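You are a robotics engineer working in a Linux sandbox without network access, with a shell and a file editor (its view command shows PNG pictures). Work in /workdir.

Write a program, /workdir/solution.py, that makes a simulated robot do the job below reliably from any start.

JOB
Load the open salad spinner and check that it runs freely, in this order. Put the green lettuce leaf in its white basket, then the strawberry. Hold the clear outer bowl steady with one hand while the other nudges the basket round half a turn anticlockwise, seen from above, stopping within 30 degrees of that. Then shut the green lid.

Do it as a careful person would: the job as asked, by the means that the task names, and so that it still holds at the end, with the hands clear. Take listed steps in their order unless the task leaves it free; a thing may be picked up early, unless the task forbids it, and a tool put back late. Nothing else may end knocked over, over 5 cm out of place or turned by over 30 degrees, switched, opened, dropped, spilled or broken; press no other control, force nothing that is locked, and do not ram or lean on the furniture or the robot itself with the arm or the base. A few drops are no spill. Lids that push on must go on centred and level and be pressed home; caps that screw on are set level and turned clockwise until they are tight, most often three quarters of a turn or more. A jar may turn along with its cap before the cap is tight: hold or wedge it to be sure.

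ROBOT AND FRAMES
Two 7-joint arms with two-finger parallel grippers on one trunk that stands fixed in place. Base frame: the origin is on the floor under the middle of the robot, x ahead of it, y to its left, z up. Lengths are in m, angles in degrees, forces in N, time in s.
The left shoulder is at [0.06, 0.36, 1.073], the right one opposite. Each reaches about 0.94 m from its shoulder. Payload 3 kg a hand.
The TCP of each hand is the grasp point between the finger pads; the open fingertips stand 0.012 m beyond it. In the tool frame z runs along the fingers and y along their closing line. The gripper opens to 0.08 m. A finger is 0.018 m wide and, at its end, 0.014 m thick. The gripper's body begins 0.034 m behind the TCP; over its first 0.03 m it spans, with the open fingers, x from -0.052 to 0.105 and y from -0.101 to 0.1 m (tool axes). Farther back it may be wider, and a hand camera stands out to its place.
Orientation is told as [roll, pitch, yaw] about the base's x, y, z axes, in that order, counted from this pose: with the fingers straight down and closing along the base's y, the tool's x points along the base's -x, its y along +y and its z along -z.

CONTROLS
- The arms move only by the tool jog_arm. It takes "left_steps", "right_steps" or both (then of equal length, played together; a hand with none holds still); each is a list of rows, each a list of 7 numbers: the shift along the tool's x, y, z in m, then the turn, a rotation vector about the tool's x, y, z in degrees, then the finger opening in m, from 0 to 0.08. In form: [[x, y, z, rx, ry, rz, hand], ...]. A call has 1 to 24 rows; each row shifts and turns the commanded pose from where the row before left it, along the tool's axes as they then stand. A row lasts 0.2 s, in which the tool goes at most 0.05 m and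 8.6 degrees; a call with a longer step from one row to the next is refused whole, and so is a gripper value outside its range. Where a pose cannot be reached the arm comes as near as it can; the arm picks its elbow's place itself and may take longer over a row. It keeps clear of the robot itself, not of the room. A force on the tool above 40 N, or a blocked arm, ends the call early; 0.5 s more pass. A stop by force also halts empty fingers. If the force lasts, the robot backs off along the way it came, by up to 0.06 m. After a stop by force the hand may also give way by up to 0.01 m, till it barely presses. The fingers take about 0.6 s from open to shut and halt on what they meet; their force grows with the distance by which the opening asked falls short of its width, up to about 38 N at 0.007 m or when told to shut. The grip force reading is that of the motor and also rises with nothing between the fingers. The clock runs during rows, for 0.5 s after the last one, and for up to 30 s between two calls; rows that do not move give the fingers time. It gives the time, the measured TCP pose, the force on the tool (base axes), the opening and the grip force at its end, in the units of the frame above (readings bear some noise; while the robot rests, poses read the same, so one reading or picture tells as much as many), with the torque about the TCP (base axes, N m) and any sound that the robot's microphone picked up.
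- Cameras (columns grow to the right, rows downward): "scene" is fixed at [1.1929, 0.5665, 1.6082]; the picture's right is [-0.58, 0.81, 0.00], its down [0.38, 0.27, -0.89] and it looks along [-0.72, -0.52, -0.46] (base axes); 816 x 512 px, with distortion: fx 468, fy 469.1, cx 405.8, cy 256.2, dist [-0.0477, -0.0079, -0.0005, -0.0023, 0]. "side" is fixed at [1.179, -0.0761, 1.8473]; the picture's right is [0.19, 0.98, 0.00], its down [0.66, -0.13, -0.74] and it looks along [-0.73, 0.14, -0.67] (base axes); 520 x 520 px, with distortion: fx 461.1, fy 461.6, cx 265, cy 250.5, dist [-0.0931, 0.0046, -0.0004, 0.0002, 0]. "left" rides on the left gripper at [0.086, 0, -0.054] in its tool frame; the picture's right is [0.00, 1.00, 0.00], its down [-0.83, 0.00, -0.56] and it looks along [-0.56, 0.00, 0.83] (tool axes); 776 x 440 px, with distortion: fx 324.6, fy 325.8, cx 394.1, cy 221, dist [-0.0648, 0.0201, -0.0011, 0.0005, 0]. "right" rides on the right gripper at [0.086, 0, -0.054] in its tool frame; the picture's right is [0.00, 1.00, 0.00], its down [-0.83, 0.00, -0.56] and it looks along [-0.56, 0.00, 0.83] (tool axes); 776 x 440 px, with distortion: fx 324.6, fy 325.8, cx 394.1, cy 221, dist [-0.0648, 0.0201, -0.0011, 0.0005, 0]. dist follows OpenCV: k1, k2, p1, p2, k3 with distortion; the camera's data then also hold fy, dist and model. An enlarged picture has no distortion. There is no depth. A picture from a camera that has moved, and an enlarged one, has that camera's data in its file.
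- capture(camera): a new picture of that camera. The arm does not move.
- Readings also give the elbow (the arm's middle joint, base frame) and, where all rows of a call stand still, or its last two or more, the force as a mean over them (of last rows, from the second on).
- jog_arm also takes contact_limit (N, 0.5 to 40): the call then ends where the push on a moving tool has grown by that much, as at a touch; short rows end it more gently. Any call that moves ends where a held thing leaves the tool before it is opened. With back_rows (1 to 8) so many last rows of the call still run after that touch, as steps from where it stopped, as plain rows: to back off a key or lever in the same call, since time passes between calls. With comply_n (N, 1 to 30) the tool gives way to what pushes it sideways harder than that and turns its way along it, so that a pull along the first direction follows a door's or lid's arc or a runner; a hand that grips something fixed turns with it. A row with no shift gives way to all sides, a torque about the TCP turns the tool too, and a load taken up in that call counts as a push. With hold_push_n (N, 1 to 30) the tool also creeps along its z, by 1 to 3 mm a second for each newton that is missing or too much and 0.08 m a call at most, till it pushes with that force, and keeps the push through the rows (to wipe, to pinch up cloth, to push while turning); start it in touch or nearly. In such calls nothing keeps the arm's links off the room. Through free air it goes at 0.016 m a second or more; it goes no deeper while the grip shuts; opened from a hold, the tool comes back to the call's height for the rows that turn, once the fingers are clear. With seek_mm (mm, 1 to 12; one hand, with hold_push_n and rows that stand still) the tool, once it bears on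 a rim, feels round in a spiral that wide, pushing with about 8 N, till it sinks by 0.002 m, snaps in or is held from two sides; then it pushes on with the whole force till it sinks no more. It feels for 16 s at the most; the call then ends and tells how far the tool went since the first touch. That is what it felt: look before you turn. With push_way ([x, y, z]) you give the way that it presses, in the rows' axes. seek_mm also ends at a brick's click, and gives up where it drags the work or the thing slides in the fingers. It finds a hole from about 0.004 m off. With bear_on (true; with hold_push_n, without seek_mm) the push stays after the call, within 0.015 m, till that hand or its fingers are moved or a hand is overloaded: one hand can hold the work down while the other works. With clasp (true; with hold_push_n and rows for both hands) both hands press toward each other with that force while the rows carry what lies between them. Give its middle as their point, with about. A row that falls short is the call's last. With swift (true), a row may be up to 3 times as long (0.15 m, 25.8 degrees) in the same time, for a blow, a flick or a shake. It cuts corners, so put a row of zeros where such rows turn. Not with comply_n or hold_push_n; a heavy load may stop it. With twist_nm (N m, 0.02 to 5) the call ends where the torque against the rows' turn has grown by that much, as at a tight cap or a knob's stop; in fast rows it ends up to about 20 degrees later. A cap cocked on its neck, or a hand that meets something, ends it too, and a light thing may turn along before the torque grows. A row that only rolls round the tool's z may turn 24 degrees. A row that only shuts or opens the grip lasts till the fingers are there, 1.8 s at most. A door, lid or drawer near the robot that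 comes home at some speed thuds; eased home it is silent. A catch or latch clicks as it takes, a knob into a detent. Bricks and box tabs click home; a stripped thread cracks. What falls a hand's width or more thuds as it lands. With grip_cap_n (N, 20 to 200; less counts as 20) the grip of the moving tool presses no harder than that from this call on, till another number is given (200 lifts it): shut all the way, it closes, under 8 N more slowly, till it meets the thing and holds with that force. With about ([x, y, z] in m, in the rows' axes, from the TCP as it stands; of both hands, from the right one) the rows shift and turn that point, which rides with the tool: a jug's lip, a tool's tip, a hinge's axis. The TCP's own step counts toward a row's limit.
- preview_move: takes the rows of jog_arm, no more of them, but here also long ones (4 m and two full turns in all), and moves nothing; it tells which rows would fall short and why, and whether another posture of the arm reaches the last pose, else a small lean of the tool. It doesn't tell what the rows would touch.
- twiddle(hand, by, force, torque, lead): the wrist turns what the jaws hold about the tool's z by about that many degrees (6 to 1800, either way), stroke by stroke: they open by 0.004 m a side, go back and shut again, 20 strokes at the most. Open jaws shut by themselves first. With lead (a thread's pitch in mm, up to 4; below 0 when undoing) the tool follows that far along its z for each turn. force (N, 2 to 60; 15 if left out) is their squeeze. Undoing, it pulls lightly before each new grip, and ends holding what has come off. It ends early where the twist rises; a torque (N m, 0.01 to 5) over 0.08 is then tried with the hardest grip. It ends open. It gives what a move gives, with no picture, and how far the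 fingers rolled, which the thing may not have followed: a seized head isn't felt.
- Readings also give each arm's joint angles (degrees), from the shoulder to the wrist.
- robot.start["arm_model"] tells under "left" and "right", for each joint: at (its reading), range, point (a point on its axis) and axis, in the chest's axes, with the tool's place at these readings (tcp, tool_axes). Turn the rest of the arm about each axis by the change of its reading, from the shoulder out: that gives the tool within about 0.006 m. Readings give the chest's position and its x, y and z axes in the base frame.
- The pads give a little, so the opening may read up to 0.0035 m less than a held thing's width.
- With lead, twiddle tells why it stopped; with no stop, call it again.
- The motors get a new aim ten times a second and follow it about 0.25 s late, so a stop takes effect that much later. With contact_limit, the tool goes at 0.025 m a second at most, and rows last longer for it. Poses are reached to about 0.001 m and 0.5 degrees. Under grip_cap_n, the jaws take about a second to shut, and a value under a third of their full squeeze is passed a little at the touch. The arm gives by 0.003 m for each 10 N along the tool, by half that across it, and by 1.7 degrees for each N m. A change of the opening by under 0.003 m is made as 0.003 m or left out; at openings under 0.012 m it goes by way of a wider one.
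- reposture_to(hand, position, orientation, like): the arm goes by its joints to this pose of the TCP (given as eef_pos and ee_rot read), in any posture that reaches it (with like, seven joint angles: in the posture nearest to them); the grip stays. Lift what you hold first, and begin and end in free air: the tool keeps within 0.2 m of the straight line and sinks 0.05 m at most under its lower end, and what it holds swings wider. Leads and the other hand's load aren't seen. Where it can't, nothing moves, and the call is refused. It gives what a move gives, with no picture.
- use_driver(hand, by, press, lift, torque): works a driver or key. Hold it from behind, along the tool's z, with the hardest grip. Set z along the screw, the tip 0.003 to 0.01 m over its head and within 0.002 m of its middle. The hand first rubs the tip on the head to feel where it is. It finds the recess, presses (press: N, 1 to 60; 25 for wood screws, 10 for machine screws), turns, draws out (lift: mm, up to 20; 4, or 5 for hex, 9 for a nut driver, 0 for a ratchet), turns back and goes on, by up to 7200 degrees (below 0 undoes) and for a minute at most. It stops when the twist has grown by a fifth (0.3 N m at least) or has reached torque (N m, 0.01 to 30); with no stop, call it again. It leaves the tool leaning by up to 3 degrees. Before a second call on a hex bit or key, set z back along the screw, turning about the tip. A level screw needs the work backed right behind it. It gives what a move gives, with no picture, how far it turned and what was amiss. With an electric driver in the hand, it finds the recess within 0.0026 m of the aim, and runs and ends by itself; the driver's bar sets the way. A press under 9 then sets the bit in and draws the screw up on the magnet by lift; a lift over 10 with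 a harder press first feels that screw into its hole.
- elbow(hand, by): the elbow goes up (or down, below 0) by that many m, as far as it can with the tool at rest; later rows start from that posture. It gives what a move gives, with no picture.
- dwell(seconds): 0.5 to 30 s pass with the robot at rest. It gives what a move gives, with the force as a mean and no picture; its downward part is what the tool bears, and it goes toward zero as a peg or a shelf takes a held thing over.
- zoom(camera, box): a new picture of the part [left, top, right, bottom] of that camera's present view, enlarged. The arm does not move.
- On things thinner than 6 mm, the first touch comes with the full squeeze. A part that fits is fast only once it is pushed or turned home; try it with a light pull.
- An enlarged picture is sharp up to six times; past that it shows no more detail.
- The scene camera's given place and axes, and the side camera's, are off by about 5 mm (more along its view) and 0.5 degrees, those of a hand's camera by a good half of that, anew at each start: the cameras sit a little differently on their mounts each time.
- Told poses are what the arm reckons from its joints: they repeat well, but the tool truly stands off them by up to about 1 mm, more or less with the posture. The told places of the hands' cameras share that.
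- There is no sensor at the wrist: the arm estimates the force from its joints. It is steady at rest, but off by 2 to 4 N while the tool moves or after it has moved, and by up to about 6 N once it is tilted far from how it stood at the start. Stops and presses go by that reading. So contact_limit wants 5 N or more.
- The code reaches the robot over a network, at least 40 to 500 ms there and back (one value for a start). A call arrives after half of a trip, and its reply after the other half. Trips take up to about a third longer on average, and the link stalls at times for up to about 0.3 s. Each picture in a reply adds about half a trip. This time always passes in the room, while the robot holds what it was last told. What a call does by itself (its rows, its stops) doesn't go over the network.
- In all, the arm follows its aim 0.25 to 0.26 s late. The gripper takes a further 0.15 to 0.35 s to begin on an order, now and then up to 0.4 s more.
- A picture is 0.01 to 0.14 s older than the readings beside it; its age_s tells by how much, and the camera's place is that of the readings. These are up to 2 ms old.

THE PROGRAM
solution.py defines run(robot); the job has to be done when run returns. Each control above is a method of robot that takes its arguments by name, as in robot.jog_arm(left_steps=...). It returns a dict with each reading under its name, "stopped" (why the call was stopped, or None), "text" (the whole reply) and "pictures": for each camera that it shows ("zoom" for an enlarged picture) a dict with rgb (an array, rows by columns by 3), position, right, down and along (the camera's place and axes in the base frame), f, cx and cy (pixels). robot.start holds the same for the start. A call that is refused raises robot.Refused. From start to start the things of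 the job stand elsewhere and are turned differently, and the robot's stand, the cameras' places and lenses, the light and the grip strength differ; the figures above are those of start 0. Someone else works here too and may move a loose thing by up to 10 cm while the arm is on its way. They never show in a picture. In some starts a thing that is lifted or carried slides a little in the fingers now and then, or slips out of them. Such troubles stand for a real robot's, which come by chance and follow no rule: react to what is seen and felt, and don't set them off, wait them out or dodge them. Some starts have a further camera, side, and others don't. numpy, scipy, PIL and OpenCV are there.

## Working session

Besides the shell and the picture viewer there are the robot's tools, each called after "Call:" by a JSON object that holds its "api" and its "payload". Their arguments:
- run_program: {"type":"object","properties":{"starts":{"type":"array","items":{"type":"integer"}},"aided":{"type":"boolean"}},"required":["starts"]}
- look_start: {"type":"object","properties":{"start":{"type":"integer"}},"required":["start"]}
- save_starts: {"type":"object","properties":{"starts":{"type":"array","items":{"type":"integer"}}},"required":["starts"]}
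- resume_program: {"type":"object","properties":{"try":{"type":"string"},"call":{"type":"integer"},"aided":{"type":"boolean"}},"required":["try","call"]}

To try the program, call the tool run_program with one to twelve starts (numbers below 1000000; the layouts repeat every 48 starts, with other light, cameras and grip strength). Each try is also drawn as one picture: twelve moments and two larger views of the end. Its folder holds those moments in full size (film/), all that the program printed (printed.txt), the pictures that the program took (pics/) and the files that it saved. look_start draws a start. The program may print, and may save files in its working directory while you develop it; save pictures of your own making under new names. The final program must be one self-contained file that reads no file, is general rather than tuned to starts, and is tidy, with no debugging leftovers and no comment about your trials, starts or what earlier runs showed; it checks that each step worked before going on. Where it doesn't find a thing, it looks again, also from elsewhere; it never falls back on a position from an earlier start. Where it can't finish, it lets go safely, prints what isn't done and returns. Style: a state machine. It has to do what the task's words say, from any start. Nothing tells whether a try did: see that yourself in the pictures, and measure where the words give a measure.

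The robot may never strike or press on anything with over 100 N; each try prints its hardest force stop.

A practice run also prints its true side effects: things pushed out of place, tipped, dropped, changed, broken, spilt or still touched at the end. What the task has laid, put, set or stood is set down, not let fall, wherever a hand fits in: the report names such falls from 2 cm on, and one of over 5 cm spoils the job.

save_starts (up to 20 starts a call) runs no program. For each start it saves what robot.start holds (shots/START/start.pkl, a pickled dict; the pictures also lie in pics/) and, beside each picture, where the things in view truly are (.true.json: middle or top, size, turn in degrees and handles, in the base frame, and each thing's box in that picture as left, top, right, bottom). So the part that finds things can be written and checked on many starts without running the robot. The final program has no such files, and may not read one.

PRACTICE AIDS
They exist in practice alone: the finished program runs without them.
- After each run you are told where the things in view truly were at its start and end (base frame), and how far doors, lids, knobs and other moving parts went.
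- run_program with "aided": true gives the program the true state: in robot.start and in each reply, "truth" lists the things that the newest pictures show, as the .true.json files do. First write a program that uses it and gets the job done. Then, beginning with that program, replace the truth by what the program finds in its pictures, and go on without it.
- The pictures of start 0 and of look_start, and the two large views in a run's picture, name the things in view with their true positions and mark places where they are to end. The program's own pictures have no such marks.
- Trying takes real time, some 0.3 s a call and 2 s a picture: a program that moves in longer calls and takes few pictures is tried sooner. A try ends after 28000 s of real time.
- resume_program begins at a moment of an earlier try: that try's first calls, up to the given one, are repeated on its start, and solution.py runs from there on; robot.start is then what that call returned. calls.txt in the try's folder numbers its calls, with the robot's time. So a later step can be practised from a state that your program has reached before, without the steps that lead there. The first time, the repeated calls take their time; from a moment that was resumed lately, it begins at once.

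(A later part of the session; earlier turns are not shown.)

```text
       405.6 right repost at [ 0.2378 -0.6138  1.4678] off [ 0.1 -0.1  0.5] F [ 1.7  1.2 -2.2] gap 0.0626/0.0625 0.1 N 
The job is done.
                                                                                                                                                                                                                                                                                                                                                                                                                                                                                                                                                                                                                                                                                                                                                                                                                                                                                                                                                                                                                                                                                                                                                                                                                                                                                                                                                                                                                                                                                                                                                                                                                                                                                                                                                                                                                                                                                                                                                                            
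STATES survey pick place inspect pick place inspect hold nudge inspect shut check_lid retire

start 558: the program ran to its end; ended at 537 s after 259 calls; force stops 0; side effects: none; picture: runs/058_start558/film.png
truly, at the start (base frame, m): lettuce leaf middle [0.79, -0.352, 0.904], turned -174.0 degrees; salad spinner basket top [0.626, -0.126, 0.916], turned -177.0 degrees; strawberry middle [0.661, 0.288, 0.914], turned 158.0 degrees; salad spinner middle [0.626, -0.133, 0.964], turned -177.0 degrees; salad spinner basket middle [0.626, -0.126, 0.947], turned to 0.0 degrees (shut 0.0, open 360.0); salad spinner lid middle [0.634, -0.299, 1.158], turned to 105.0 degrees (shut 0.0, open 105.0)
truly, at the end (base frame, m): lettuce leaf middle [0.626, -0.081, 0.92], turned 107.0 degrees; salad spinner middle [0.628, -0.131, 0.964], turned -179.0 degrees; salad spinner basket middle [0.627, -0.124, 0.947], turned to 179.2 degrees (shut 0.0, open 360.0); salad spinner lid middle [0.627, -0.122, 1.029], turned to -0.0 degrees (shut 0.0, open 105.0); food dehydrator heat dial middle [0.16, 0.816, 1.137], turned to 0.0 degrees (shut 0.0, open 180.0)
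truly, parts that move: salad spinner basket turns from 0 (shut) to 360 (open) degrees: 0 at the start, -0.1 to 178.8 on the way, 178.8 at the end; salad spinner lid turns from 0 (shut) to 105 (open) degrees: 105 at the start, -0 to 105 on the way, -0 at the end; food dehydrator heat dial turns from 0 (shut) to 180 (open) degrees: 0 at the start, 0 to 0 on the way, 0 at the end; bottle capper lever turns from 0 (shut) to 100 (open) degrees: -0 at the start, -0 to -0 on the way, -0 at the end; citrus press ram slides from -2 (shut) to 64 (open) mm: -0 at the start, -0 to -0 on the way, -0 at the end; salad spinner crank turns from 0 (shut) to 360 (open) degrees: 0 at the start, -0.2 to 0 on the way, -0.2 at the end; cutlery top drawer slides from 0 (shut) to 380 (open) mm: 0 at the start, 0 to 0 on the way, 0 at the end; cutlery second drawer slides from 0 (shut) to 380 (open) mm: 0 at the start, 0 to 0 on the way, 0 at the end
7.  -23.   89. -127.]
       531.6 right repost at [ 0.6611 -0.1234  1.3285] off [-0.2  0.   0.1] F [-0.5 -0.9 -3.6] gap 0.0619/0.0620 0.0 N 
    lid angle 1.0
STATE retire 531.6
       534.7 right repost at [ 0.5269 -0.4985  1.4159] off [-1.   0.2  0.1] F [ 0.   1.8 -1.8] gap 0.0619/0.0620 0.1 N 
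       537.3 right repost at [ 0.2374 -0.6138  1.4674] off [-0.5 -0.   0.3] F [-0.2  0.7 -1. ] gap 0.0619/0.0620 0.0 N 
The job is done.
                                                                                                                                                                                                                                                                                                                                                                                                                                                                                                                                                                                                                                                                                                                                                                                                                                                                                                                                                                                                                                                                                                                                                                                                                                                                                                                                                                                                                                                                                                                                                                                                                                                                                                                                                                                                                                                                                                                                                                            
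STATES survey pick recover survey pick seek pick recover survey pick recover survey pick place inspect pick place inspect hold nudge inspect shut check_lid retire

start 589: the program ran to its end; ended at 374 s after 217 calls; force stops 0; side effects: none; picture: runs/058_start589/film.png
truly, at the start (base frame, m): lettuce leaf middle [0.805, -0.265, 0.904], turned 96.0 degrees; salad spinner basket top [0.781, -0.065, 0.916], turned -177.0 degrees; strawberry middle [0.683, 0.195, 0.914], turned 88.0 degrees; salad spinner middle [0.781, -0.072, 0.964], turned -177.0 degrees; salad spinner basket middle [0.781, -0.065, 0.947], turned to -0.0 degrees (shut 0.0, open 360.0); salad spinner lid middle [0.791, -0.238, 1.158], turned to 105.0 degrees (shut 0.0, open 105.0)
truly, at the end (base frame, m): lettuce leaf middle [0.743, -0.076, 0.92], turned -7.0 degrees; salad spinner basket top [0.777, -0.069, 0.916], turned 0.0 degrees; strawberry middle [0.787, -0.033, 0.93], turned 67.0 degrees; salad spinner middle [0.778, -0.077, 0.964], turned -177.0 degrees; salad spinner basket middle [0.777, -0.069, 0.947], turned to 177.4 degrees (shut 0.0, open 360.0); salad spinner lid middle [0.777, -0.067, 1.029], turned to -0.0 degrees (shut 0.0, open 105.0); food dehydrator heat dial middle [0.16, 0.816, 1.137], turned to 0.0 degrees (shut 0.0, open 180.0)
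truly, parts that move: salad spinner basket turns from 0 (shut) to 360 (open) degrees: -0 at the start, -0.4 to -0 on the way, -0.4 at the end; salad spinner lid turns from 0 (shut) to 105 (open) degrees: 105 at the start, -0 to 105 on the way, -0 at the end; salad spinner crank turns from 0 (shut) to 360 (open) degrees: -0 at the start, -0.2 to -0 on the way, -0.2 at the end; cutlery top drawer slides from 0 (shut) to 380 (open) mm: 0 at the start, 0 to 0 on the way, 0 at the end; cutlery second drawer slides from 0 (shut) to 380 (open) mm: 0 at the start, 0 to 0 on the way, 0 at the end; soda maker locking bolt slides from 0 (shut) to 22 (open) mm: 0 at the start, 0 to 0 on the way, 0 at the end; salad spinner basket turns from 0 (shut) to 360 (open) degrees: -0.4 at the start, -0.4 to -0.4 on the way, -0.4 at the end; salad spinner basket turns from 0 (shut) to 360 (open) degrees: -0.4 at the start, -0.4 to 176.9 on the way, 176.9 at the end
 [ 0.7326 -0.072   1.3298] off [ 0.1 -0.6  1.1] F [-1.  -0.2 -0.3] gap 0.0619/0.0620 0.1 N 
    lid angle 0.0
STATE retire 368.1
       370.0 right repost at [ 0.6688 -0.3842  1.4091] off [-0.7 -1.8 -0.3] F [-1.   0.  -0.6] gap 0.0619/0.0620 0.0 N 
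       371.7 right repost at [ 0.47   -0.577   1.4561] off [-1.1 -0.1  0. ] F [-0.6  0.1 -0.2] gap 0.0619/0.0620 0.1 N 
       373.6 right repost at [ 0.2377 -0.6139  1.467 ] off [-0.3 -0.1 -0.2] F [-0.2 -0.1  0.4] gap 0.0619/0.0620 0.1 N 
The job is done.
                                                                                                                                                                                                                                                                                                                                                                                                                                                                                                                                                                                                                                                                                                                                                                                                                                                                                                                                                                                                                                                                                                                                                                                                                                                                                                                                                                                                                                                                                                                                                                                                                                                                                                                                                                                                                                                                                                                                                                            
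STATES survey pick place inspect pick place inspect hold nudge inspect shut check_lid retire

start 606: the program ran to its end; ended at 662 s after 377 calls; force stops 0; side effects: none; picture: runs/058_start606/film.png
truly, at the start (base frame, m): lettuce leaf middle [0.79, -0.352, 0.904], turned -174.0 degrees; salad spinner basket top [0.626, -0.126, 0.916], turned -177.0 degrees; strawberry middle [0.661, 0.288, 0.914], turned 158.0 degrees; salad spinner middle [0.626, -0.133, 0.964], turned -177.0 degrees; salad spinner basket middle [0.626, -0.126, 0.947], turned to 0.0 degrees (shut 0.0, open 360.0); salad spinner lid middle [0.634, -0.299, 1.158], turned to 105.0 degrees (shut 0.0, open 105.0); salad spinner crank middle [0.636, -0.334, 1.103], turned to 0.0 degrees (shut 0.0, open 360.0)
truly, at the end (base frame, m): salad spinner middle [0.626, -0.132, 0.964], turned -178.0 degrees; salad spinner basket middle [0.626, -0.124, 0.947], turned to 181.1 degrees (shut 0.0, open 360.0); salad spinner lid middle [0.625, -0.122, 1.029], turned to -0.0 degrees (shut 0.0, open 105.0); food dehydrator heat dial middle [0.16, 0.816, 1.137], turned to 0.0 degrees (shut 0.0, open 180.0)
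truly, parts that move: salad spinner basket turns from 0 (shut) to 360 (open) degrees: 0 at the start, -0.2 to 181.4 on the way, 181 at the end; salad spinner lid turns from 0 (shut) to 105 (open) degrees: 105 at the start, -0 to 105 on the way, -0 at the end; salad spinner crank turns from 0 (shut) to 360 (open) degrees: 0 at the start, -0.1 to 0 on the way, -0.1 at the end; food dehydrator heat dial turns from 0 (shut) to 180 (open) degrees: 0 at the start, 0 to 0 on the way, 0 at the end; cutlery top drawer slides from 0 (shut) to 380 (open) mm: 0 at the start, 0 to 0 on the way, 0 at the end; cutlery second drawer slides from 0 (shut) to 380 (open) mm: 0 at the start, 0 to 0 on the way, 0 at the end; salad spinner basket turns from 0 (shut) to 360 (open) degrees: 181.4 at the start, 181 to 181.4 on the way, 181.1 at the end; salad spinner basket turns from 0 (shut) to 360 (open) degrees: 181.1 at the start, 181.1 to 181.1 on the way, 181.1 at the end
000 [-0.202  0.216  2.752  0.396] [  16.   10.   14.   72.  -21.   85. -130.]
       656.1 right repost at [ 0.6533 -0.1231  1.3308] off [ 0.1 -0.3  0.5] F [0.5 1.3 0.4] gap 0.0619/0.0622 0.1 N 
    lid angle 1.0
STATE retire 656.1
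       659.2 right repost at [ 0.5236 -0.5005  1.415 ] off [ 0.  -0.   0.2] F [0.3 2.  1.2] gap 0.0619/0.0622 0.1 N 
       661.7 right repost at [ 0.2371 -0.6138  1.4671] off [-0.7 -0.  -0.1] F [-0.4  1.3  0.9] gap 0.0619/0.0622 0.1 N 
The job is done.
                                                                                                                                                                                                                                                                                                                                                                                                                                                                                                                                                                                                                                                                                                                                                                                                                                                                                                                                                                                                                                                                                                                                                                                                                                                                                                                                                                                                                                                                                                                                                                                                                                                                                                                                                                                                                                                                                                                                                                            
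STATES survey pick recover survey pick place inspect pick place inspect hold nudge inspect shut check_lid retire

start 549: the program ran to its end; ended at 526 s after 285 calls; force stops 0; side effects: none; picture: runs/058_start549/film.png
truly, at the start (base frame, m): lettuce leaf middle [0.733, -0.27, 0.904], turned -46.0 degrees; salad spinner basket top [0.655, 0.193, 0.916], turned 9.0 degrees; strawberry middle [0.741, 0.407, 0.914], turned 150.0 degrees; salad spinner middle [0.654, 0.2, 0.964], turned 9.0 degrees; salad spinner basket middle [0.655, 0.193, 0.947], turned to -0.0 degrees (shut 0.0, open 360.0); salad spinner lid middle [0.628, 0.364, 1.158], turned to 105.0 degrees (shut 0.0, open 105.0); salad spinner crank middle [0.622, 0.399, 1.103], turned to -0.0 degrees (shut 0.0, open 360.0)
truly, at the end (base frame, m): lettuce leaf middle [0.656, 0.149, 0.92], turned -62.0 degrees; strawberry middle [0.688, 0.202, 0.93], turned 30.0 degrees; salad spinner middle [0.654, 0.2, 0.964], turned 10.0 degrees; salad spinner basket middle [0.655, 0.192, 0.947], turned to 182.3 degrees (shut 0.0, open 360.0); salad spinner lid middle [0.655, 0.19, 1.029], turned to -0.0 degrees (shut 0.0, open 105.0)
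truly, parts that move: salad spinner basket turns from 0 (shut) to 360 (open) degrees: -0 at the start, -0 to 182.3 on the way, 182.3 at the end; salad spinner lid turns from 0 (shut) to 105 (open) degrees: 105 at the start, -0 to 105 on the way, -0 at the end; salad spinner crank turns from 0 (shut) to 360 (open) degrees: -0 at the start, -0 to 0.2 on the way, 0.2 at the end; cutlery top drawer slides from 0 (shut) to 380 (open) mm: 0 at the start, 0 to 0 on the way, 0 at the end; food dehydrator heat dial turns from 0 (shut) to 180 (open) degrees: 0 at the start, 0 to 0 on the way, 0 at the end; food dehydrator door turns from 0 (shut) to 110 (open) degrees: 0 at the start, 0 to 0 on the way, 0 at the end; cutlery second drawer slides from 0 (shut) to 380 (open) mm: 0 at the start, 0 to 0 on the way, 0 at the end; salad spinner basket turns from 0 (shut) to 360 (open) degrees: 0.1 at the start, -0 to 182.8 on the way, 182.3 at the end
left repost at [0.515  0.5279 1.427 ] off [-0.4 -0.   0.3] F [ 0.7 -0.4  0.9] gap 0.0619/0.0618 0.1 N 
       524.5 left repost at [0.2371 0.6141 1.4667] off [-0.5  0.1 -0.2] F [ 1.4 -0.4 -0.4] gap 0.0619/0.0618 0.1 N 
       526.0 right repost at [ 0.2372 -0.6137  1.4672] off [-0.5  0.   0.3] F [-0.2  2.3  0.2] gap 0.0148/0.0148 0.0 N 
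The job is done.
                                                                                                                                                                                                                                                                                                                                                                                                                                                                                                                                                                                                                                                                                                                                                                                                                                                                                                                                                                                                                                                                                                                                                                                                                                                                                                                                                                                                                                                                                                                                                                                                                                                                                                                                                                                                                                                                                                                                                                            
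STATES survey pick recover survey pick place inspect pick recover survey pick seek pick seek pick recover survey pick seek pick recover survey pick seek pick seek pick recover survey pick place inspect hold nudge inspect shut check_lid retire

start 597: the program ran to its end; ended at 324 s after 156 calls; force stops 0; side effects: none; picture: runs/058_start597/film.png
truly, at the start (base frame, m): lettuce leaf middle [0.733, -0.27, 0.904], turned -46.0 degrees; salad spinner basket top [0.655, 0.193, 0.916], turned 9.0 degrees; strawberry middle [0.741, 0.407, 0.914], turned 150.0 degrees; salad spinner middle [0.654, 0.201, 0.964], turned 9.0 degrees; salad spinner basket middle [0.655, 0.193, 0.947], turned to -0.0 degrees (shut 0.0, open 360.0); salad spinner lid middle [0.628, 0.364, 1.158], turned to 105.0 degrees (shut 0.0, open 105.0); salad spinner crank middle [0.622, 0.399, 1.103], turned to -0.0 degrees (shut 0.0, open 360.0)
truly, at the end (base frame, m): lettuce leaf middle [0.689, 0.201, 0.92], turned 172.0 degrees; salad spinner basket top [0.655, 0.193, 0.916], turned 9.0 degrees; strawberry middle [0.741, 0.407, 0.914], turned 150.0 degrees; salad spinner middle [0.654, 0.201, 0.964], turned 9.0 degrees; salad spinner basket middle [0.655, 0.193, 0.947], turned to -0.0 degrees (shut 0.0, open 360.0); salad spinner lid middle [0.628, 0.364, 1.158], turned to 105.0 degrees (shut 0.0, open 105.0)
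truly, parts that move: salad spinner basket turns from 0 (shut) to 360 (open) degrees: -0 at the start, -0 to -0 on the way, -0 at the end; salad spinner lid turns from 0 (shut) to 105 (open) degrees: 105 at the start, 105 to 105 on the way, 105 at the end; salad spinner crank turns from 0 (shut) to 360 (open) degrees: -0 at the start, -0 to -0 on the way, -0 at the end; cutlery top drawer slides from 0 (shut) to 380 (open) mm: 0 at the start, 0 to 0 on the way, 0 at the end; food dehydrator heat dial turns from 0 (shut) to 180 (open) degrees: 0 at the start, 0 to 0 on the way, 0 at the end; plate cupboard right door turns from 0 (shut) to 102 (open) degrees: 0 at the start, 0 to 0 on the way, 0 at the end; cutlery second drawer slides from 0 (shut) to 380 (open) mm: 0 at the start, 0 to 0 on the way, 0 at the end
t at [0.6217 0.549  1.3378] off [ 0.6 -0.8 -0.2] F [0.7 0.7 0.3] gap 0.0711/0.0710 0.1 N 
       321.9 left repost at [0.4406 0.6256 1.4031] off [-0.3 -0.3 -0.3] F [-0.5  0.7 -0.5] gap 0.0711/0.0710 0.0 N 
       323.6 left repost at [0.2381 0.6129 1.4668] off [ 0.6 -1.  -0.4] F [-0.2 -0.5 -0.5] gap 0.0711/0.0710 0.0 N 
Not done: putting the strawberry in the basket, turning the basket, shutting the lid.
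                                                                                                                                                                                                                                                                                                                                                                                                                                                                                                                                                                                                                                                                                                                                                                                                                                                                                                                                                                                                                                                                                                                                                                                                                                                                                                                                                                                                                                                                                                                                                                                                                                                                                                                                                                                                                                                                                                                                                                            
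STATES survey pick place inspect pick recover survey pick seek pick seek pick seek pick seek pick seek pick seek pick recover survey pick recover survey pick seek pick seek pick seek give_up

start 552: the program ran to its end; ended at 396 s after 224 calls; force stops 0; side effects: none; picture: runs/058_start552/film.png
truly, at the start (base frame, m): lettuce leaf middle [0.826, -0.133, 0.904], turned 168.0 degrees; salad spinner basket top [0.617, 0.048, 0.916], turned -177.0 degrees; strawberry middle [0.536, 0.407, 0.914], turned -174.0 degrees; salad spinner middle [0.617, 0.041, 0.964], turned -177.0 degrees; salad spinner basket middle [0.617, 0.048, 0.947], turned to -0.0 degrees (shut 0.0, open 360.0); salad spinner lid middle [0.627, -0.125, 1.158], turned to 105.0 degrees (shut 0.0, open 105.0); salad spinner crank middle [0.629, -0.16, 1.103], turned to -0.0 degrees (shut 0.0, open 360.0)
truly, at the end (base frame, m): strawberry middle [0.643, 0.059, 0.93], turned -153.0 degrees; salad spinner middle [0.617, 0.04, 0.964], turned -175.0 degrees; salad spinner basket middle [0.617, 0.047, 0.947], turned to 179.3 degrees (shut 0.0, open 360.0); salad spinner lid middle [0.617, 0.049, 1.029], turned to -0.0 degrees (shut 0.0, open 105.0)
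truly, parts that move: salad spinner basket turns from 0 (shut) to 360 (open) degrees: -0 at the start, -0.3 to 180 on the way, 179.3 at the end; salad spinner lid turns from 0 (shut) to 105 (open) degrees: 105 at the start, 0 to 105 on the way, -0 at the end; salad spinner crank turns from 0 (shut) to 360 (open) degrees: -0 at the start, -0.4 to -0 on the way, -0.4 at the end; bottle capper ram slides from -2 (shut) to 54 (open) mm: -0 at the start, -0 to -0 on the way, -0 at the end; bottle capper lever turns from 0 (shut) to 100 (open) degrees: -0 at the start, -0 to -0 on the way, -0 at the end; cutlery top drawer slides from 0 (shut) to 380 (open) mm: 0 at the start, 0 to 0 on the way, 0 at the end; cutlery second drawer slides from 0 (shut) to 380 (open) mm: 0 at the start, 0 to 0 on the way, 0 at the end; salad spinner basket turns from 0 (shut) to 360 (open) degrees: 179.6 at the start, 179.3 to 179.6 on the way, 179.3 at the end
ht repost at [0.5858 0.0661 1.3277] off [-0.3  0.8 -0.3] F [1.6 1.1 1.4] gap 0.0619/0.0620 0.0 N 
    lid angle 1.0
STATE retire 388.8
       391.0 right repost at [ 0.6229 -0.2943  1.3907] off [-0.6  0.2 -0.4] F [1.4 0.6 0.2] gap 0.0619/0.0620 0.0 N 
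       393.7 right repost at [ 0.4612 -0.5455  1.4394] off [-0.5 -0.  -0.1] F [2.1 0.7 0.4] gap 0.0619/0.0620 0.0 N 
       395.6 right repost at [ 0.2372 -0.6134  1.4678] off [-0.5  0.4  0.6] F [ 1.5  2.1 -0.8] gap 0.0619/0.0620 0.0 N 
The job is done.
                                                                                                                                                                                                                                                                                                                                                                                                                                                                                                                                                                                                                                                                                                                                                                                                                                                                                                                                                                                                                                                                                                                                                                                                                                                                                                                                                                                                                                                                                                                                                                                                                                                                                                                                                                                                                                                                                                                                                                            
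STATES survey pick place inspect pick place inspect hold nudge inspect shut check_lid retire

start 534: the program ran to its end; ended at 432 s after 214 calls; force stops 0; side effects: none; picture: runs/058_start534/film.png
truly, at the start (base frame, m): lettuce leaf middle [0.746, -0.283, 0.904], turned -88.0 degrees; salad spinner basket top [0.623, -0.04, 0.916], turned 171.0 degrees; strawberry middle [0.536, 0.235, 0.914], turned -175.0 degrees; salad spinner middle [0.622, -0.047, 0.964], turned 171.0 degrees; salad spinner basket middle [0.623, -0.04, 0.947], turned to 0.0 degrees (shut 0.0, open 360.0); salad spinner lid middle [0.597, -0.211, 1.158], turned to 105.0 degrees (shut 0.0, open 105.0); salad spinner crank middle [0.591, -0.246, 1.103], turned to -0.0 degrees (shut 0.0, open 360.0)
truly, at the end (base frame, m): lettuce leaf middle [0.649, -0.028, 0.92], turned 29.0 degrees; strawberry middle [0.596, -0.022, 0.93], turned 142.0 degrees; salad spinner middle [0.622, -0.047, 0.964], turned 171.0 degrees; salad spinner basket middle [0.623, -0.04, 0.947], turned to 180.3 degrees (shut 0.0, open 360.0); salad spinner lid middle [0.623, -0.038, 1.029], turned to -0.0 degrees (shut 0.0, open 105.0); food dehydrator heat dial middle [0.11, 0.866, 1.137], turned to 0.0 degrees (shut 0.0, open 180.0)
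truly, parts that move: salad spinner basket turns from 0 (shut) to 360 (open) degrees: 0 at the start, 0 to 180.3 on the way, 180.3 at the end; salad spinner lid turns from 0 (shut) to 105 (open) degrees: 105 at the start, -0 to 105 on the way, -0 at the end; salad spinner crank turns from 0 (shut) to 360 (open) degrees: -0 at the start, -0.1 to -0 on the way, -0.1 at the end; citrus press ram slides from -2 (shut) to 64 (open) mm: -0 at the start, -0 to -0 on the way, -0 at the end; bottle capper ram slides from -2 (shut) to 54 (open) mm: -0 at the start, -0 to -0 on the way, -0 at the end; cutlery top drawer slides from 0 (shut) to 380 (open) mm: 0 at the start, 0 to 0 on the way, 0 at the end; cutlery second drawer slides from 0 (shut) to 380 (open) mm: 0 at the start, 0 to 0 on the way, 0 at the end; salad spinner basket turns from 0 (shut) to 360 (open) degrees: 0 at the start, -0.3 to 180.5 on the way, 180.5 at the end
 [ 0.6041 -0.0292  1.3194] off [ 0.1 -0.6 -0.1] F [ 0.2  0.2 -1.2] gap 0.0619/0.0620 0.0 N 
    lid angle 0.0
STATE retire 424.5
       427.2 right repost at [ 0.5502 -0.2325  1.4214] off [-0.2  0.   0.5] F [-0.4 -0.6  0. ] gap 0.0619/0.0620 0.1 N 
       429.3 right repost at [ 0.4188 -0.4432  1.4834] off [-0.4 -0.9  0.2] F [-0.9 -1.2 -1.1] gap 0.0619/0.0620 0.0 N 
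       432.1 right repost at [ 0.2384 -0.6136  1.4668] off [ 0.8  0.5 -0.4] F [-0.2 -0.8 -1.1] gap 0.0619/0.0620 0.0 N 
The job is done.
                                                                                                                                                                                                                                                                                                                                                                                                                                                                                                                                                                                                                                                                                                                                                                                                                                                                                                                                                                                                                                                                                                                                                                                                                                                                                                                                                                                                                                                                                                                                                                                                                                                                                                                                                                                                                                                                                                                                                                            
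STATES survey pick place inspect pick place inspect hold nudge inspect shut check_lid retire
```

```bash
cd /workdir; cp tmp/final_052.py solution.py; for k in 597 549; do echo "=== $k"; grep -E "plan grasping left|^pick|^place|^seek|food straw|POSTURE|stopped" runs/058_start$k/printed.txt | cut -c1-175; done
```

```text
=== 597
    food strawberry [0.7412 0.4093] 0 w 1.73 eyes 2 ERR [0.2 2.3] -60
        61.7 right jog_ar at [ 0.7478 -0.2574  0.9149] off [ 0.3 -0.  -0.3] F [3.6 0.4 0.6] gap 0.0415/0.0416 1.4 N stopped in row 3 (right hand): the held thing left the tool
    plan grasping left cost 8.23 fault 0.0040 [ 2.38   1.008 -0.209  0.    -0.014  0.002  0.048] [ -73.   55.   61.  102. -155.  -16.  -99.]
    POSTURE asked [-27.  -4.   8.  71.  -6. 104. -59.] got [-14.  -4.  -3.  71.  -6. 104. -58.]
    POSTURE asked [-60.  -6.  15.  82. -49.  77. -34.] got [-36.  -6.  -7.  82. -52.  78. -33.]
    POSTURE asked [-43.  -1.   2.  82. -64.  66. -41.] got [-35.  -1.  -6.  82. -64.  67. -41.]
    POSTURE asked [ -73.   55.   61.  102. -155.  -16.  -99.] got [ -72.   54.   59.  104. -144.  -15. -110.]
    food strawberry [0.7398 0.4078] 70 w 0.96 eyes 1 ERR [-1.2  0.8] 10
    plan grasping left cost 15.82 fault 0.0039 [ 1.136  1.006 -0.208  0.    -0.012 -0.013  0.011] [ -76.   52.   62.  102. -155.  -21.  -99.]
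    food strawberry [0.7403 0.4084] 70 w 0.97 eyes 1 ERR [-0.7  1.4] 10
    plan grasping left cost 15.99 fault 0.0037 [ 1.151  1.006 -0.209  0.    -0.008 -0.017  0.009] [ -76.   51.   62.  102. -154.  -21.  -99.]
    food strawberry [0.7405 0.4078] 70 w 0.95 eyes 1 ERR [-0.5  0.8] 10
       133.9 left jog_ar at [0.7369 0.4115 0.9248] off [0.2 1.  4.9] F [ 0.3 -3.4 -0.7] gap 0.0590/0.0590 0.2 N stopped in row 2 (left hand): the arm was blocked (forearm on s
pick: stopped in row 2 (left hand): the arm was blocked (forearm on something outside); the commanded pose is now the measured one
    food strawberry [0.7402 0.4082] 65 w 3.22 eyes 3 ERR [-0.8  1.2] 5
    plan grasping left cost 18.40 fault 0.0130 [ 1.822  1.048  0.153  0.     0.006 -0.02   0.006] [ -85.   52.   70.  113. -153.   -7.  -83.]
pick: the strawberry seems out of reach
    food strawberry [0.74   0.4067] 0 w 0.94 eyes 1 ERR [-1.  -0.3] -60
    plan grasping left cost 5.83 fault 0.0104 [ 2.844  1.04   0.085  0.    -0.009 -0.01   0.022] [ -82.   54.   68.  112. -155.   -7.  -86.]
pick: the strawberry seems out of reach
    food strawberry [0.7416 0.408 ] 0 w 0.90 eyes 1 ERR [0.6 1. ] -60
    plan grasping left cost 6.76 fault 0.0089 [ 2.95   1.033  0.204  0.    -0.021 -0.016  0.029] [ -81.   50.   62.  134.  -41.  -17. -198.]
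pick: the strawberry seems out of reach
    food strawberry [0.7409 0.4083] 0 w 0.88 eyes 1 ERR [-0.1  1.3] -60
    plan grasping left cost 6.70 fault 0.0072 [ 2.764  1.029  0.061  0.    -0.011 -0.021  0.05 ] [ -73.   56.   62.  102. -155.  -13.  -88.]
pick: the strawberry seems out of reach
    food strawberry [0.7408 0.4084] 0 w 0.91 eyes 1 ERR [-0.2  1.4] -60
    plan grasping left cost 6.10 fault 0.0055 [ 2.658  1.018 -0.004  0.    -0.015 -0.012  0.005] [ -80.   52.   65.  108. -155.  -16.  -90.]
pick: the strawberry seems out of reach
    food strawberry [0.741  0.4083] 0 w 0.91 eyes 1 ERR [-0.   1.3] -60
    plan grasping left cost 7.93 fault 0.0040 [ 2.39   1.007 -0.201  0.    -0.019 -0.006  0.05 ] [ -72.   55.   60.  101. -155.  -17.  -99.]
pick: the strawberry seems out of reach
    food strawberry [0.7412 0.4076] 0 w 0.91 eyes 1 ERR [0.2 0.6] -60
    plan grasping left cost 7.74 fault 0.0037 [ 2.386  0.999 -0.184  0.    -0.013 -0.004  0.05 ] [ -70.   55.   59.   99. -155.  -18.  -97.]
    food strawberry [0.7407 0.4083] 65 w 0.95 eyes 1 ERR [-0.3  1.3] 5
    plan grasping left cost 18.70 fault 0.0049 [ 1.232  1.017 -0.209  0.    -0.015 -0.016  0.04 ] [-85.  56.  73. 132.  -5.  -6. 109.]
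pick: the left hand has no room for it
    food strawberry [0.7406 0.4083] 65 w 3.19 eyes 3 ERR [-0.4  1.3] 5
    plan grasping left cost 18.12 fault 0.0037 [ 1.228  1.001 -0.209  0.    -0.031 -0.006  0.029] [ -75.   55.   61.  103. -154.  -18. -102.]
    food strawberry [0.7407 0.4079] 65 w 0.99 eyes 1 ERR [-0.3  0.9] 5
    plan grasping left cost 17.77 fault 0.0030 [ 1.217  0.997 -0.209  0.    -0.018 -0.005  0.032] [ -73.   54.   60.  101. -154.  -20. -100.]
    food strawberry [0.7402 0.4077] 65 w 0.95 eyes 1 ERR [-0.8  0.7] 5
       266.4 left jog_ar at [0.7357 0.4123 0.9246] off [-1.4  2.2  4.5] F [-0.1 -2.3 -0.2] gap 0.0590/0.0590 0.0 N stopped in row 2 (left hand): the arm was blocked (forearm o
pick: stopped in row 2 (left hand): the arm was blocked (forearm on something outside); the commanded pose is now the measured one
    food strawberry [0.7406 0.4082] 65 w 2.93 eyes 3 ERR [-0.4  1.2] 5
    plan grasping left cost 19.71 fault 0.0115 [ 1.763  1.049  0.09   0.    -0.006 -0.01   0.029] [ -82.   55.   69.  113. -155.   -3.  -85.]
pick: the strawberry seems out of reach
    food strawberry [0.741  0.4079] 0 w 0.87 eyes 1 ERR [-0.   0.9] -60
    plan grasping left cost 6.59 fault 0.0103 [ 2.862  1.04   0.094  0.    -0.013 -0.024  0.013] [  97.  -54. -112.  111. -155.   -8.  -86.]
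pick: the strawberry seems out of reach
    food strawberry [0.7401 0.4075] 0 w 0.91 eyes 1 ERR [-0.9  0.5] -60
    plan grasping left cost 6.93 fault 0.0082 [ 2.939  1.031  0.209  0.    -0.005 -0.011  0.035] [ -81.   50.   64.  133.  -40.  -15. -198.]
pick: the strawberry seems out of reach
    food strawberry [0.7409 0.4078] 0 w 0.92 eyes 1 ERR [-0.1  0.8] -60
=== 549
    food strawberry [0.7444 0.4085] 0 w 1.33 eyes 2 ERR [3.4 1.5] -60
pick: the lettuce leaf has been moved
    food strawberry [0.7449 0.4093] 0 w 1.82 eyes 3 ERR [3.9 2.3] -60
    plan grasping left cost 7.88 fault 0.0033 [ 2.377  0.999 -0.209  0.    -0.023 -0.01   0.037] [ -72.   55.   60.  100. -155.  -18.  -99.]
    POSTURE asked [ -72.   55.   60.  100. -155.  -18.  -99.] got [ -71.   53.   56.  102. -145.  -19. -108.]
    food strawberry [0.7405 0.4058] 65 w 0.95 eyes 1 ERR [-0.5 -1.2] 5
    plan grasping left cost 17.56 fault 0.0044 [ 1.208  0.983 -0.196  0.    -0.004 -0.002  0.04 ] [ -87.   66.   72.  125.  -68.    5. -199.]
pick: the left hand has no room for it
    food strawberry [0.7405 0.406 ] 65 w 2.56 eyes 3 ERR [-0.5 -1. ] 5
    plan grasping left cost 19.63 fault 0.0047 [ 1.35   0.992 -0.106  0.     0.001 -0.002  0.015] [ -90.   58.   72.  130.  -58.   -0. -200.]
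pick: the strawberry seems out of reach
    food strawberry [0.7435 0.4057] 0 w 0.81 eyes 1 ERR [ 2.5 -1.3] -60
    plan grasping left cost 7.23 fault 0.0053 [ 2.389  0.99  -0.195  0.    -0.026 -0.007  0.029] [ -87.   60.   68.  128.  -64.   -2. -200.]
pick: the strawberry seems out of reach
    food strawberry [0.7441 0.4047] 0 w 0.88 eyes 1 ERR [ 3.1 -2.3] -60
    plan grasping left cost 7.76 fault 0.0036 [ 2.363  1.003 -0.209  0.    -0.042 -0.011  0.025] [ -76.   55.   61.  102. -155.  -19. -101.]
    food strawberry [0.7404 0.4056] 75 w 0.97 eyes 1 ERR [-0.6 -1.4] 15
    plan grasping left cost 11.64 fault 0.0090 [-2.517  0.544 -0.123  0.     0.008 -0.011  0.012] [ 34.  60. -56.  54.  18.  98. -77.]
pick: the left hand has no room for it
    food strawberry [0.7405 0.4054] 75 w 2.60 eyes 3 ERR [-0.5 -1.6] 15
    plan grasping left cost 14.67 fault 0.0043 [ 1.043  0.982 -0.209  0.    -0.006 -0.006  0.035] [ -87.   62.   70.  126.  -65.    2. -200.]
pick: the strawberry seems out of reach
    food strawberry [0.744  0.4056] 0 w 0.89 eyes 1 ERR [ 3.  -1.4] -60
    plan grasping left cost 7.44 fault 0.0039 [ 2.378  1.007 -0.209  0.    -0.021 -0.029  0.032] [ -72.   55.   59.   97. -155.  -21.  -98.]
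    food strawberry [0.7407 0.4053] 65 w 0.92 eyes 1 ERR [-0.3 -1.7] 5
    plan grasping left cost 10.94 fault 0.0062 [-0.405  0.362 -0.209  0.     0.017  0.012  0.043] [-59.  87. 101.  78. -65. 100.  68.]
pick: the left hand has no room for it
    food strawberry [0.7406 0.4053] 65 w 2.56 eyes 3 ERR [-0.4 -1.7] 5
    plan grasping left cost 18.57 fault 0.0046 [ 1.236  0.989 -0.202  0.    -0.037 -0.     0.048] [ -85.   60.   66.  127.  -64.   -3. -200.]
pick: the strawberry seems out of reach
    food strawberry [0.7432 0.4051] 0 w 0.84 eyes 1 ERR [ 2.2 -1.9] -60
    plan grasping left cost 10.37 fault 0.0040 [ 0.744  0.37  -0.204  0.     0.016  0.049  0.019] [-64.  87. 103.  80. -65. 102.  67.]
pick: the strawberry seems out of reach
    food strawberry [0.744  0.4051] 0 w 0.88 eyes 1 ERR [ 3.  -1.9] -60
    plan grasping left cost 11.66 fault 0.0024 [-1.555 -0.406 -0.144  0.     0.049 -0.063  0.047] [-69.  89. 100.  85. -65. 100. -69.]
    food strawberry [0.7426 0.4028] 55 w 0.81 eyes 1 ERR [ 1.6 -4.2] -5
    plan grasping left cost 10.56 fault 0.0020 [-0.219  0.394 -0.209  0.     0.007  0.003  0.05 ] [-55.  87. 100.  72. -64. 100.  66.]
    POSTURE asked [-69.  73. 112.  73. -55.  99. -13.] got [-72.  64. 103.  75. -43.  93. -18.]
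    food strawberry [0.7414 0.4072] 55 w 0.91 eyes 1 ERR [0.4 0.2] -5
    plan grasping left cost 9.98 fault 0.0018 [-0.218  0.382 -0.195  0.     0.009  0.003  0.044] [-55.  87. 101.  72. -66. 101.  66.]
    food strawberry [0.7415 0.4072] 55 w 0.90 eyes 1 ERR [0.5 0.2] -5
    plan grasping left cost 10.17 fault 0.0017 [-0.236  0.377 -0.202  0.     0.01   0.008  0.05 ] [-57.  87. 100.  74. -66. 100.  66.]
    food strawberry [0.7414 0.4073] 55 w 0.92 eyes 1 ERR [0.4 0.3] -5
    plan grasping left cost 10.27 fault 0.0017 [-0.254  0.374 -0.209  0.     0.004  0.014  0.041] [-57.  87. 100.  72. -65. 101.  63.]
pick: things keep moving
    food strawberry [0.7413 0.4073] 55 w 2.56 eyes 3 ERR [0.3 0.3] -5
    plan grasping left cost 9.86 fault 0.0023 [-2.813 -0.419 -0.041  0.    -0.022 -0.006  0.03 ] [-54.  85. 101.  71. -64. 103. -84.]
    food strawberry [0.7409 0.4037] 55 w 0.92 eyes 1 ERR [-0.1 -3.3] -5
    plan grasping left cost 9.47 fault 0.0022 [-2.92  -0.436  0.002  0.    -0.022 -0.019  0.033] [-57.  86. 102.  75. -64. 103. -88.]
    food strawberry [0.7416 0.4034] 10 w 0.92 eyes 1 ERR [ 0.6 -3.6] -50
       427.3 left jog_ar at [0.5589 0.2224 1.0257] off [-0.2 -0.4  6.7] F [-0.4 -0.2  1.1] gap 0.0000/0.0000 10.9 N stopped in row 12 (left hand): the force on the tool change
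       513.3 left jog_ar at [0.6776 0.0569 1.0629] off [-1.4  2.9 38.9] F [ 1.5 -3.3  0.8] gap 0.0498/0.0480 18.9 N stopped in row 9 (left hand): the force on the tool changed
```

```bash
cd /workdir; for k in 510 558 606; do echo "=== $k"; grep -E "plan grasping right|^pick|^place|^seek|food lett|truth leaf" runs/058_start$k/printed.txt | cut -c1-175 | head -32; done; grep -E "plan grasping left|food straw" runs/054_start501/printed.txt | cut -c1-170
```

```text
=== 510
        truth leaf ([0.79, -0.352, 0.904], -174.0, 0) | strawberry ([0.661, 0.288, 0.914], 158.0, 0) | spinner ([0.626, -0.133, 0.964], -177.0, 0) | basket 0.0 | lid 105.0
    food lettuce leaf [ 0.7981 -0.343 ] -68 w 1.86 eyes 3 ERR [8.1 9. ] 16
    plan grasping right cost 23.94 fault 0.0092 [-0.145  0.319  0.    -0.008  0.008 -0.01   0.035] [-44.  80.  92.  66. -64.  93. 100.]
pick: the lettuce leaf seems out of reach
    food lettuce leaf [ 0.7935 -0.3638] -83 w 0.84 eyes 1 ERR [  3.5 -11.8] 1
    plan grasping right cost 10.28 fault 0.0006 [ 0.403  0.245  0.     0.001  0.007 -0.025  0.015] [-44.  77.  92.  62. -66. 100.  81.]
    food lettuce leaf [ 0.7926 -0.3643] -83 w 0.84 eyes 1 ERR [  2.6 -12.3] 1
    plan grasping right cost 8.44 fault 0.0006 [ 0.347  0.252  0.    -0.     0.007 -0.025  0.013] [-45.  75.  89.  63. -62.  98.  84.]
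    food lettuce leaf [ 0.7924 -0.3656] -83 w 0.82 eyes 1 ERR [  2.4 -13.6] 1
        truth leaf ([0.63, -0.165, 1.101], -70.0, 20)
        truth leaf ([0.628, -0.166, 0.945], -70.0, 20)
        truth leaf ([0.63, -0.167, 0.92], -68.0, 0)
        truth leaf ([0.623, -0.082, 0.92], 112.0, 0) | strawberry ([0.608, -0.134, 0.93], -130.0, 44) | spinner ([0.627, -0.131, 0.964], -177.0, 0) | basket 179.7
        truth leaf ([0.623, -0.083, 0.92], 112.0, 0) | strawberry ([0.607, -0.134, 0.93], -130.0, 44) | spinner ([0.626, -0.132, 0.964], -178.0, 0) | basket 180.0 | lid 104.9
        truth leaf ([0.625, -0.081, 0.92], 111.0, 0) | strawberry ([0.609, -0.132, 0.93], -131.0, 44) | spinner ([0.628, -0.13, 0.964], -178.0, 0) | basket 180.2 | lid 11.6
=== 558
        truth leaf ([0.79, -0.352, 0.904], -174.0, 0) | strawberry ([0.661, 0.288, 0.914], 158.0, 0) | spinner ([0.626, -0.133, 0.964], -177.0, 0) | basket 0.0 | lid 105.0
    food lettuce leaf [ 0.7827 -0.3762] -90 w 1.86 eyes 2 ERR [ -7.3 -24.2] -6
    plan grasping right cost 28.91 fault 0.0006 [ 0.814  0.213  0.     0.004  0.033 -0.047  0.013] [-51.  78.  97.  72. -69. 105.  69.]
    food lettuce leaf [ 0.7949 -0.3638] -82 w 0.84 eyes 1 ERR [  4.9 -11.8] 2
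    plan grasping right cost 30.15 fault 0.0056 [ 0.593  0.227  0.     0.008  0.003 -0.056  0.007] [-45.  81. 100.  61. -74. 108.  69.]
pick: the right hand has no room for it
    food lettuce leaf [ 0.7948 -0.3638] -82 w 3.01 eyes 3 ERR [  4.8 -11.8] 2
    plan grasping right cost 31.19 fault 0.0054 [ 0.591  0.226  0.     0.008  0.029 -0.035  0.05 ] [-47.  84.  99.  70. -75. 104.  74.]
pick: the lettuce leaf seems out of reach
    food lettuce leaf [ 0.7927 -0.3637] -84 w 0.84 eyes 1 ERR [  2.7 -11.7] 0
    plan grasping right cost 42.40 fault 0.0000 [-0.948  0.893  0.     0.    -0.01  -0.028  0.022] [ -83.   86.   83.  117.  -78.   31. -195.]
    food lettuce leaf [ 0.793  -0.3612] -84 w 0.85 eyes 1 ERR [ 3.  -9.2] 0
    plan grasping right cost 41.55 fault 0.0000 [-0.948  0.893  0.     0.    -0.01  -0.028  0.022] [ -83.   84.   81.  118.  -76.   29. -195.]
    food lettuce leaf [ 0.7917 -0.3611] -84 w 0.84 eyes 1 ERR [ 1.7 -9.1] 0
pick: the lettuce leaf has slipped out
    food lettuce leaf [ 0.7931 -0.3614] -83 w 3.02 eyes 3 ERR [ 3.1 -9.4] 1
    plan grasping right cost 20.07 fault 0.0026 [ 0.503  0.254  0.     0.005 -0.002 -0.038  0.034] [-44.  82.  96.  62. -72. 104.  74.]
pick: the right arm took another posture
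    food lettuce leaf [ 0.7891 -0.3609] -84 w 3.01 eyes 3 ERR [-0.9 -8.9] 0
    plan grasping right cost 9.81 fault 0.0005 [ 0.389  0.264  0.     0.     0.001 -0.026  0.035] [-46.  77.  89.  65. -63.  97.  83.]
    food lettuce leaf [ 0.7935 -0.3647] -84 w 0.83 eyes 1 ERR [  3.5 -12.7] 0
    plan grasping right cost 9.75 fault 0.0036 [ 0.362  0.233  0.     0.001 -0.005 -0.029  0.037] [-47.  75.  86.  66. -61.  94.  83.]
    food lettuce leaf [ 0.7928 -0.3654] -84 w 0.82 eyes 1 ERR [  2.8 -13.4] 0
        truth leaf ([0.629, -0.166, 1.102], -71.0, 20)
        truth leaf ([0.628, -0.166, 0.948], -71.0, 20) | basket -0.1
        truth leaf ([0.63, -0.168, 0.92], -71.0, 0) | basket -0.0
        truth leaf ([0.623, -0.083, 0.92], 108.0, 0) | strawberry ([0.599, -0.134, 0.93], -152.0, 44) | basket 178.6
        truth leaf ([0.626, -0.08, 0.92], 106.0, 0) | strawberry ([0.601, -0.131, 0.93], -154.0, 44) | spinner ([0.628, -0.131, 0.964], -179.0, 0) | basket 179.0 | lid 11.6
        truth leaf ([0.626, -0.081, 0.92], 106.0, 0) | strawberry ([0.601, -0.132, 0.93], -153.0, 44) | basket 179.2 | lid -0.0
        truth leaf ([0.626, -0.081, 0.92], 107.0, 0)
=== 606
        truth leaf ([0.79, -0.352, 0.904], -174.0, 0) | strawberry ([0.661, 0.288, 0.914], 158.0, 0) | spinner ([0.626, -0.133, 0.964], -177.0, 0) | basket 0.0 | lid 105.0
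    food lettuce leaf [ 0.784 -0.369] -84 w 1.48 eyes 2 ERR [ -6. -17.] -0
    plan grasping right cost 41.91 fault 0.0006 [-0.918  0.862  0.    -0.004 -0.018 -0.034  0.008] [ -87.   83.   83.  121.  -74.   32. -198.]
    food lettuce leaf [ 0.7932 -0.3596] -84 w 0.81 eyes 1 ERR [ 3.2 -7.6] -0
    plan grasping right cost 40.83 fault 0.0006 [-0.928  0.887  0.    -0.003 -0.021 -0.026  0.007] [ -85.   84.   82.  119.  -75.   31. -198.]
    food lettuce leaf [ 0.7913 -0.3602] -84 w 0.83 eyes 1 ERR [ 1.3 -8.2] -0
pick: the lettuce leaf is not between the fingers
        truth leaf ([0.811, -0.331, 0.904], 152.0, 0)
    food lettuce leaf [ 0.8091 -0.3363] 62 w 3.26 eyes 4 ERR [-1.9 -5.3] 0
    plan grasping right cost 11.89 fault 0.0003 [-3.482  0.921  0.    -0.    -0.041 -0.014  0.016] [ -82.   88.   80.  115.  -77.   29. -200.]
        truth leaf ([0.774, -0.373, 0.904], 151.0, 0)
    food lettuce leaf [ 0.7702 -0.3799] 62 w 0.81 eyes 1 ERR [-3.8 -6.9] 1
    plan grasping right cost 9.48 fault 0.0004 [-3.514  0.793  0.     0.    -0.015 -0.011  0.012] [ -86.   74.   81.  119.  -65.   30. -200.]
    food lettuce leaf [ 0.7699 -0.3798] 62 w 0.81 eyes 1 ERR [-4.1 -6.8] 1
    plan grasping right cost 9.39 fault 0.0005 [-3.514  0.793  0.     0.    -0.015 -0.011  0.012] [ -86.   73.   81.  120.  -65.   30. -200.]
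    food lettuce leaf [ 0.7691 -0.3803] 62 w 0.82 eyes 1 ERR [-4.9 -7.3] 1
        truth leaf ([0.665, -0.138, 1.099], 19.0, 30)
        truth leaf ([0.661, -0.138, 0.949], 19.0, 30) | basket -0.1
        truth leaf ([0.662, -0.134, 0.92], 25.0, 0)
        truth leaf ([0.662, -0.134, 0.92], 26.0, 0) | strawberry ([0.633, -0.156, 0.93], 119.0, 26) | basket 0.1
        truth leaf ([0.59, -0.118, 0.92], -153.0, 0) | strawberry ([0.618, -0.095, 0.93], -60.0, 26) | spinner ([0.626, -0.133, 0.964], -178.0, 0) | basket 181.4
        truth leaf ([0.59, -0.119, 0.92], -153.0, 0) | strawberry ([0.618, -0.096, 0.93], -60.0, 26) | spinner ([0.626, -0.134, 0.964], -177.0, 0) | basket 181.0 | lid 104.9
        truth leaf ([0.59, -0.117, 0.92], -154.0, 0) | strawberry ([0.618, -0.094, 0.93], -61.0, 26) | spinner ([0.626, -0.132, 0.964], -178.0, 0) | basket 181.1 | lid 11.7
        truth leaf ([0.589, -0.117, 0.92], -154.0, 0) | lid -0.0
    food strawberry [0.7425 0.4026] 0 w 1.92 eyes 2 ERR [ 1.5 -4.4] -60
    plan grasping left cost 8.81 fault 0.0026 [ 2.31   0.99  -0.199  0.    -0.025 -0.007  0.043] [ -68.   55.   57.   96. -155.  -24. -100.]
    food strawberry [0.7411 0.4067] 60 w 0.96 eyes 1 ERR [ 0.1 -0.3] 0
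    plan grasping left cost 19.07 fault 0.0020 [ 1.269  0.982 -0.209  0.    -0.006 -0.012  0.033] [ -68.   51.   55.   97. -150.  -25. -101.]
    food strawberry [0.7409 0.4062] 60 w 0.95 eyes 1 ERR [-0.1 -0.8] 0
```

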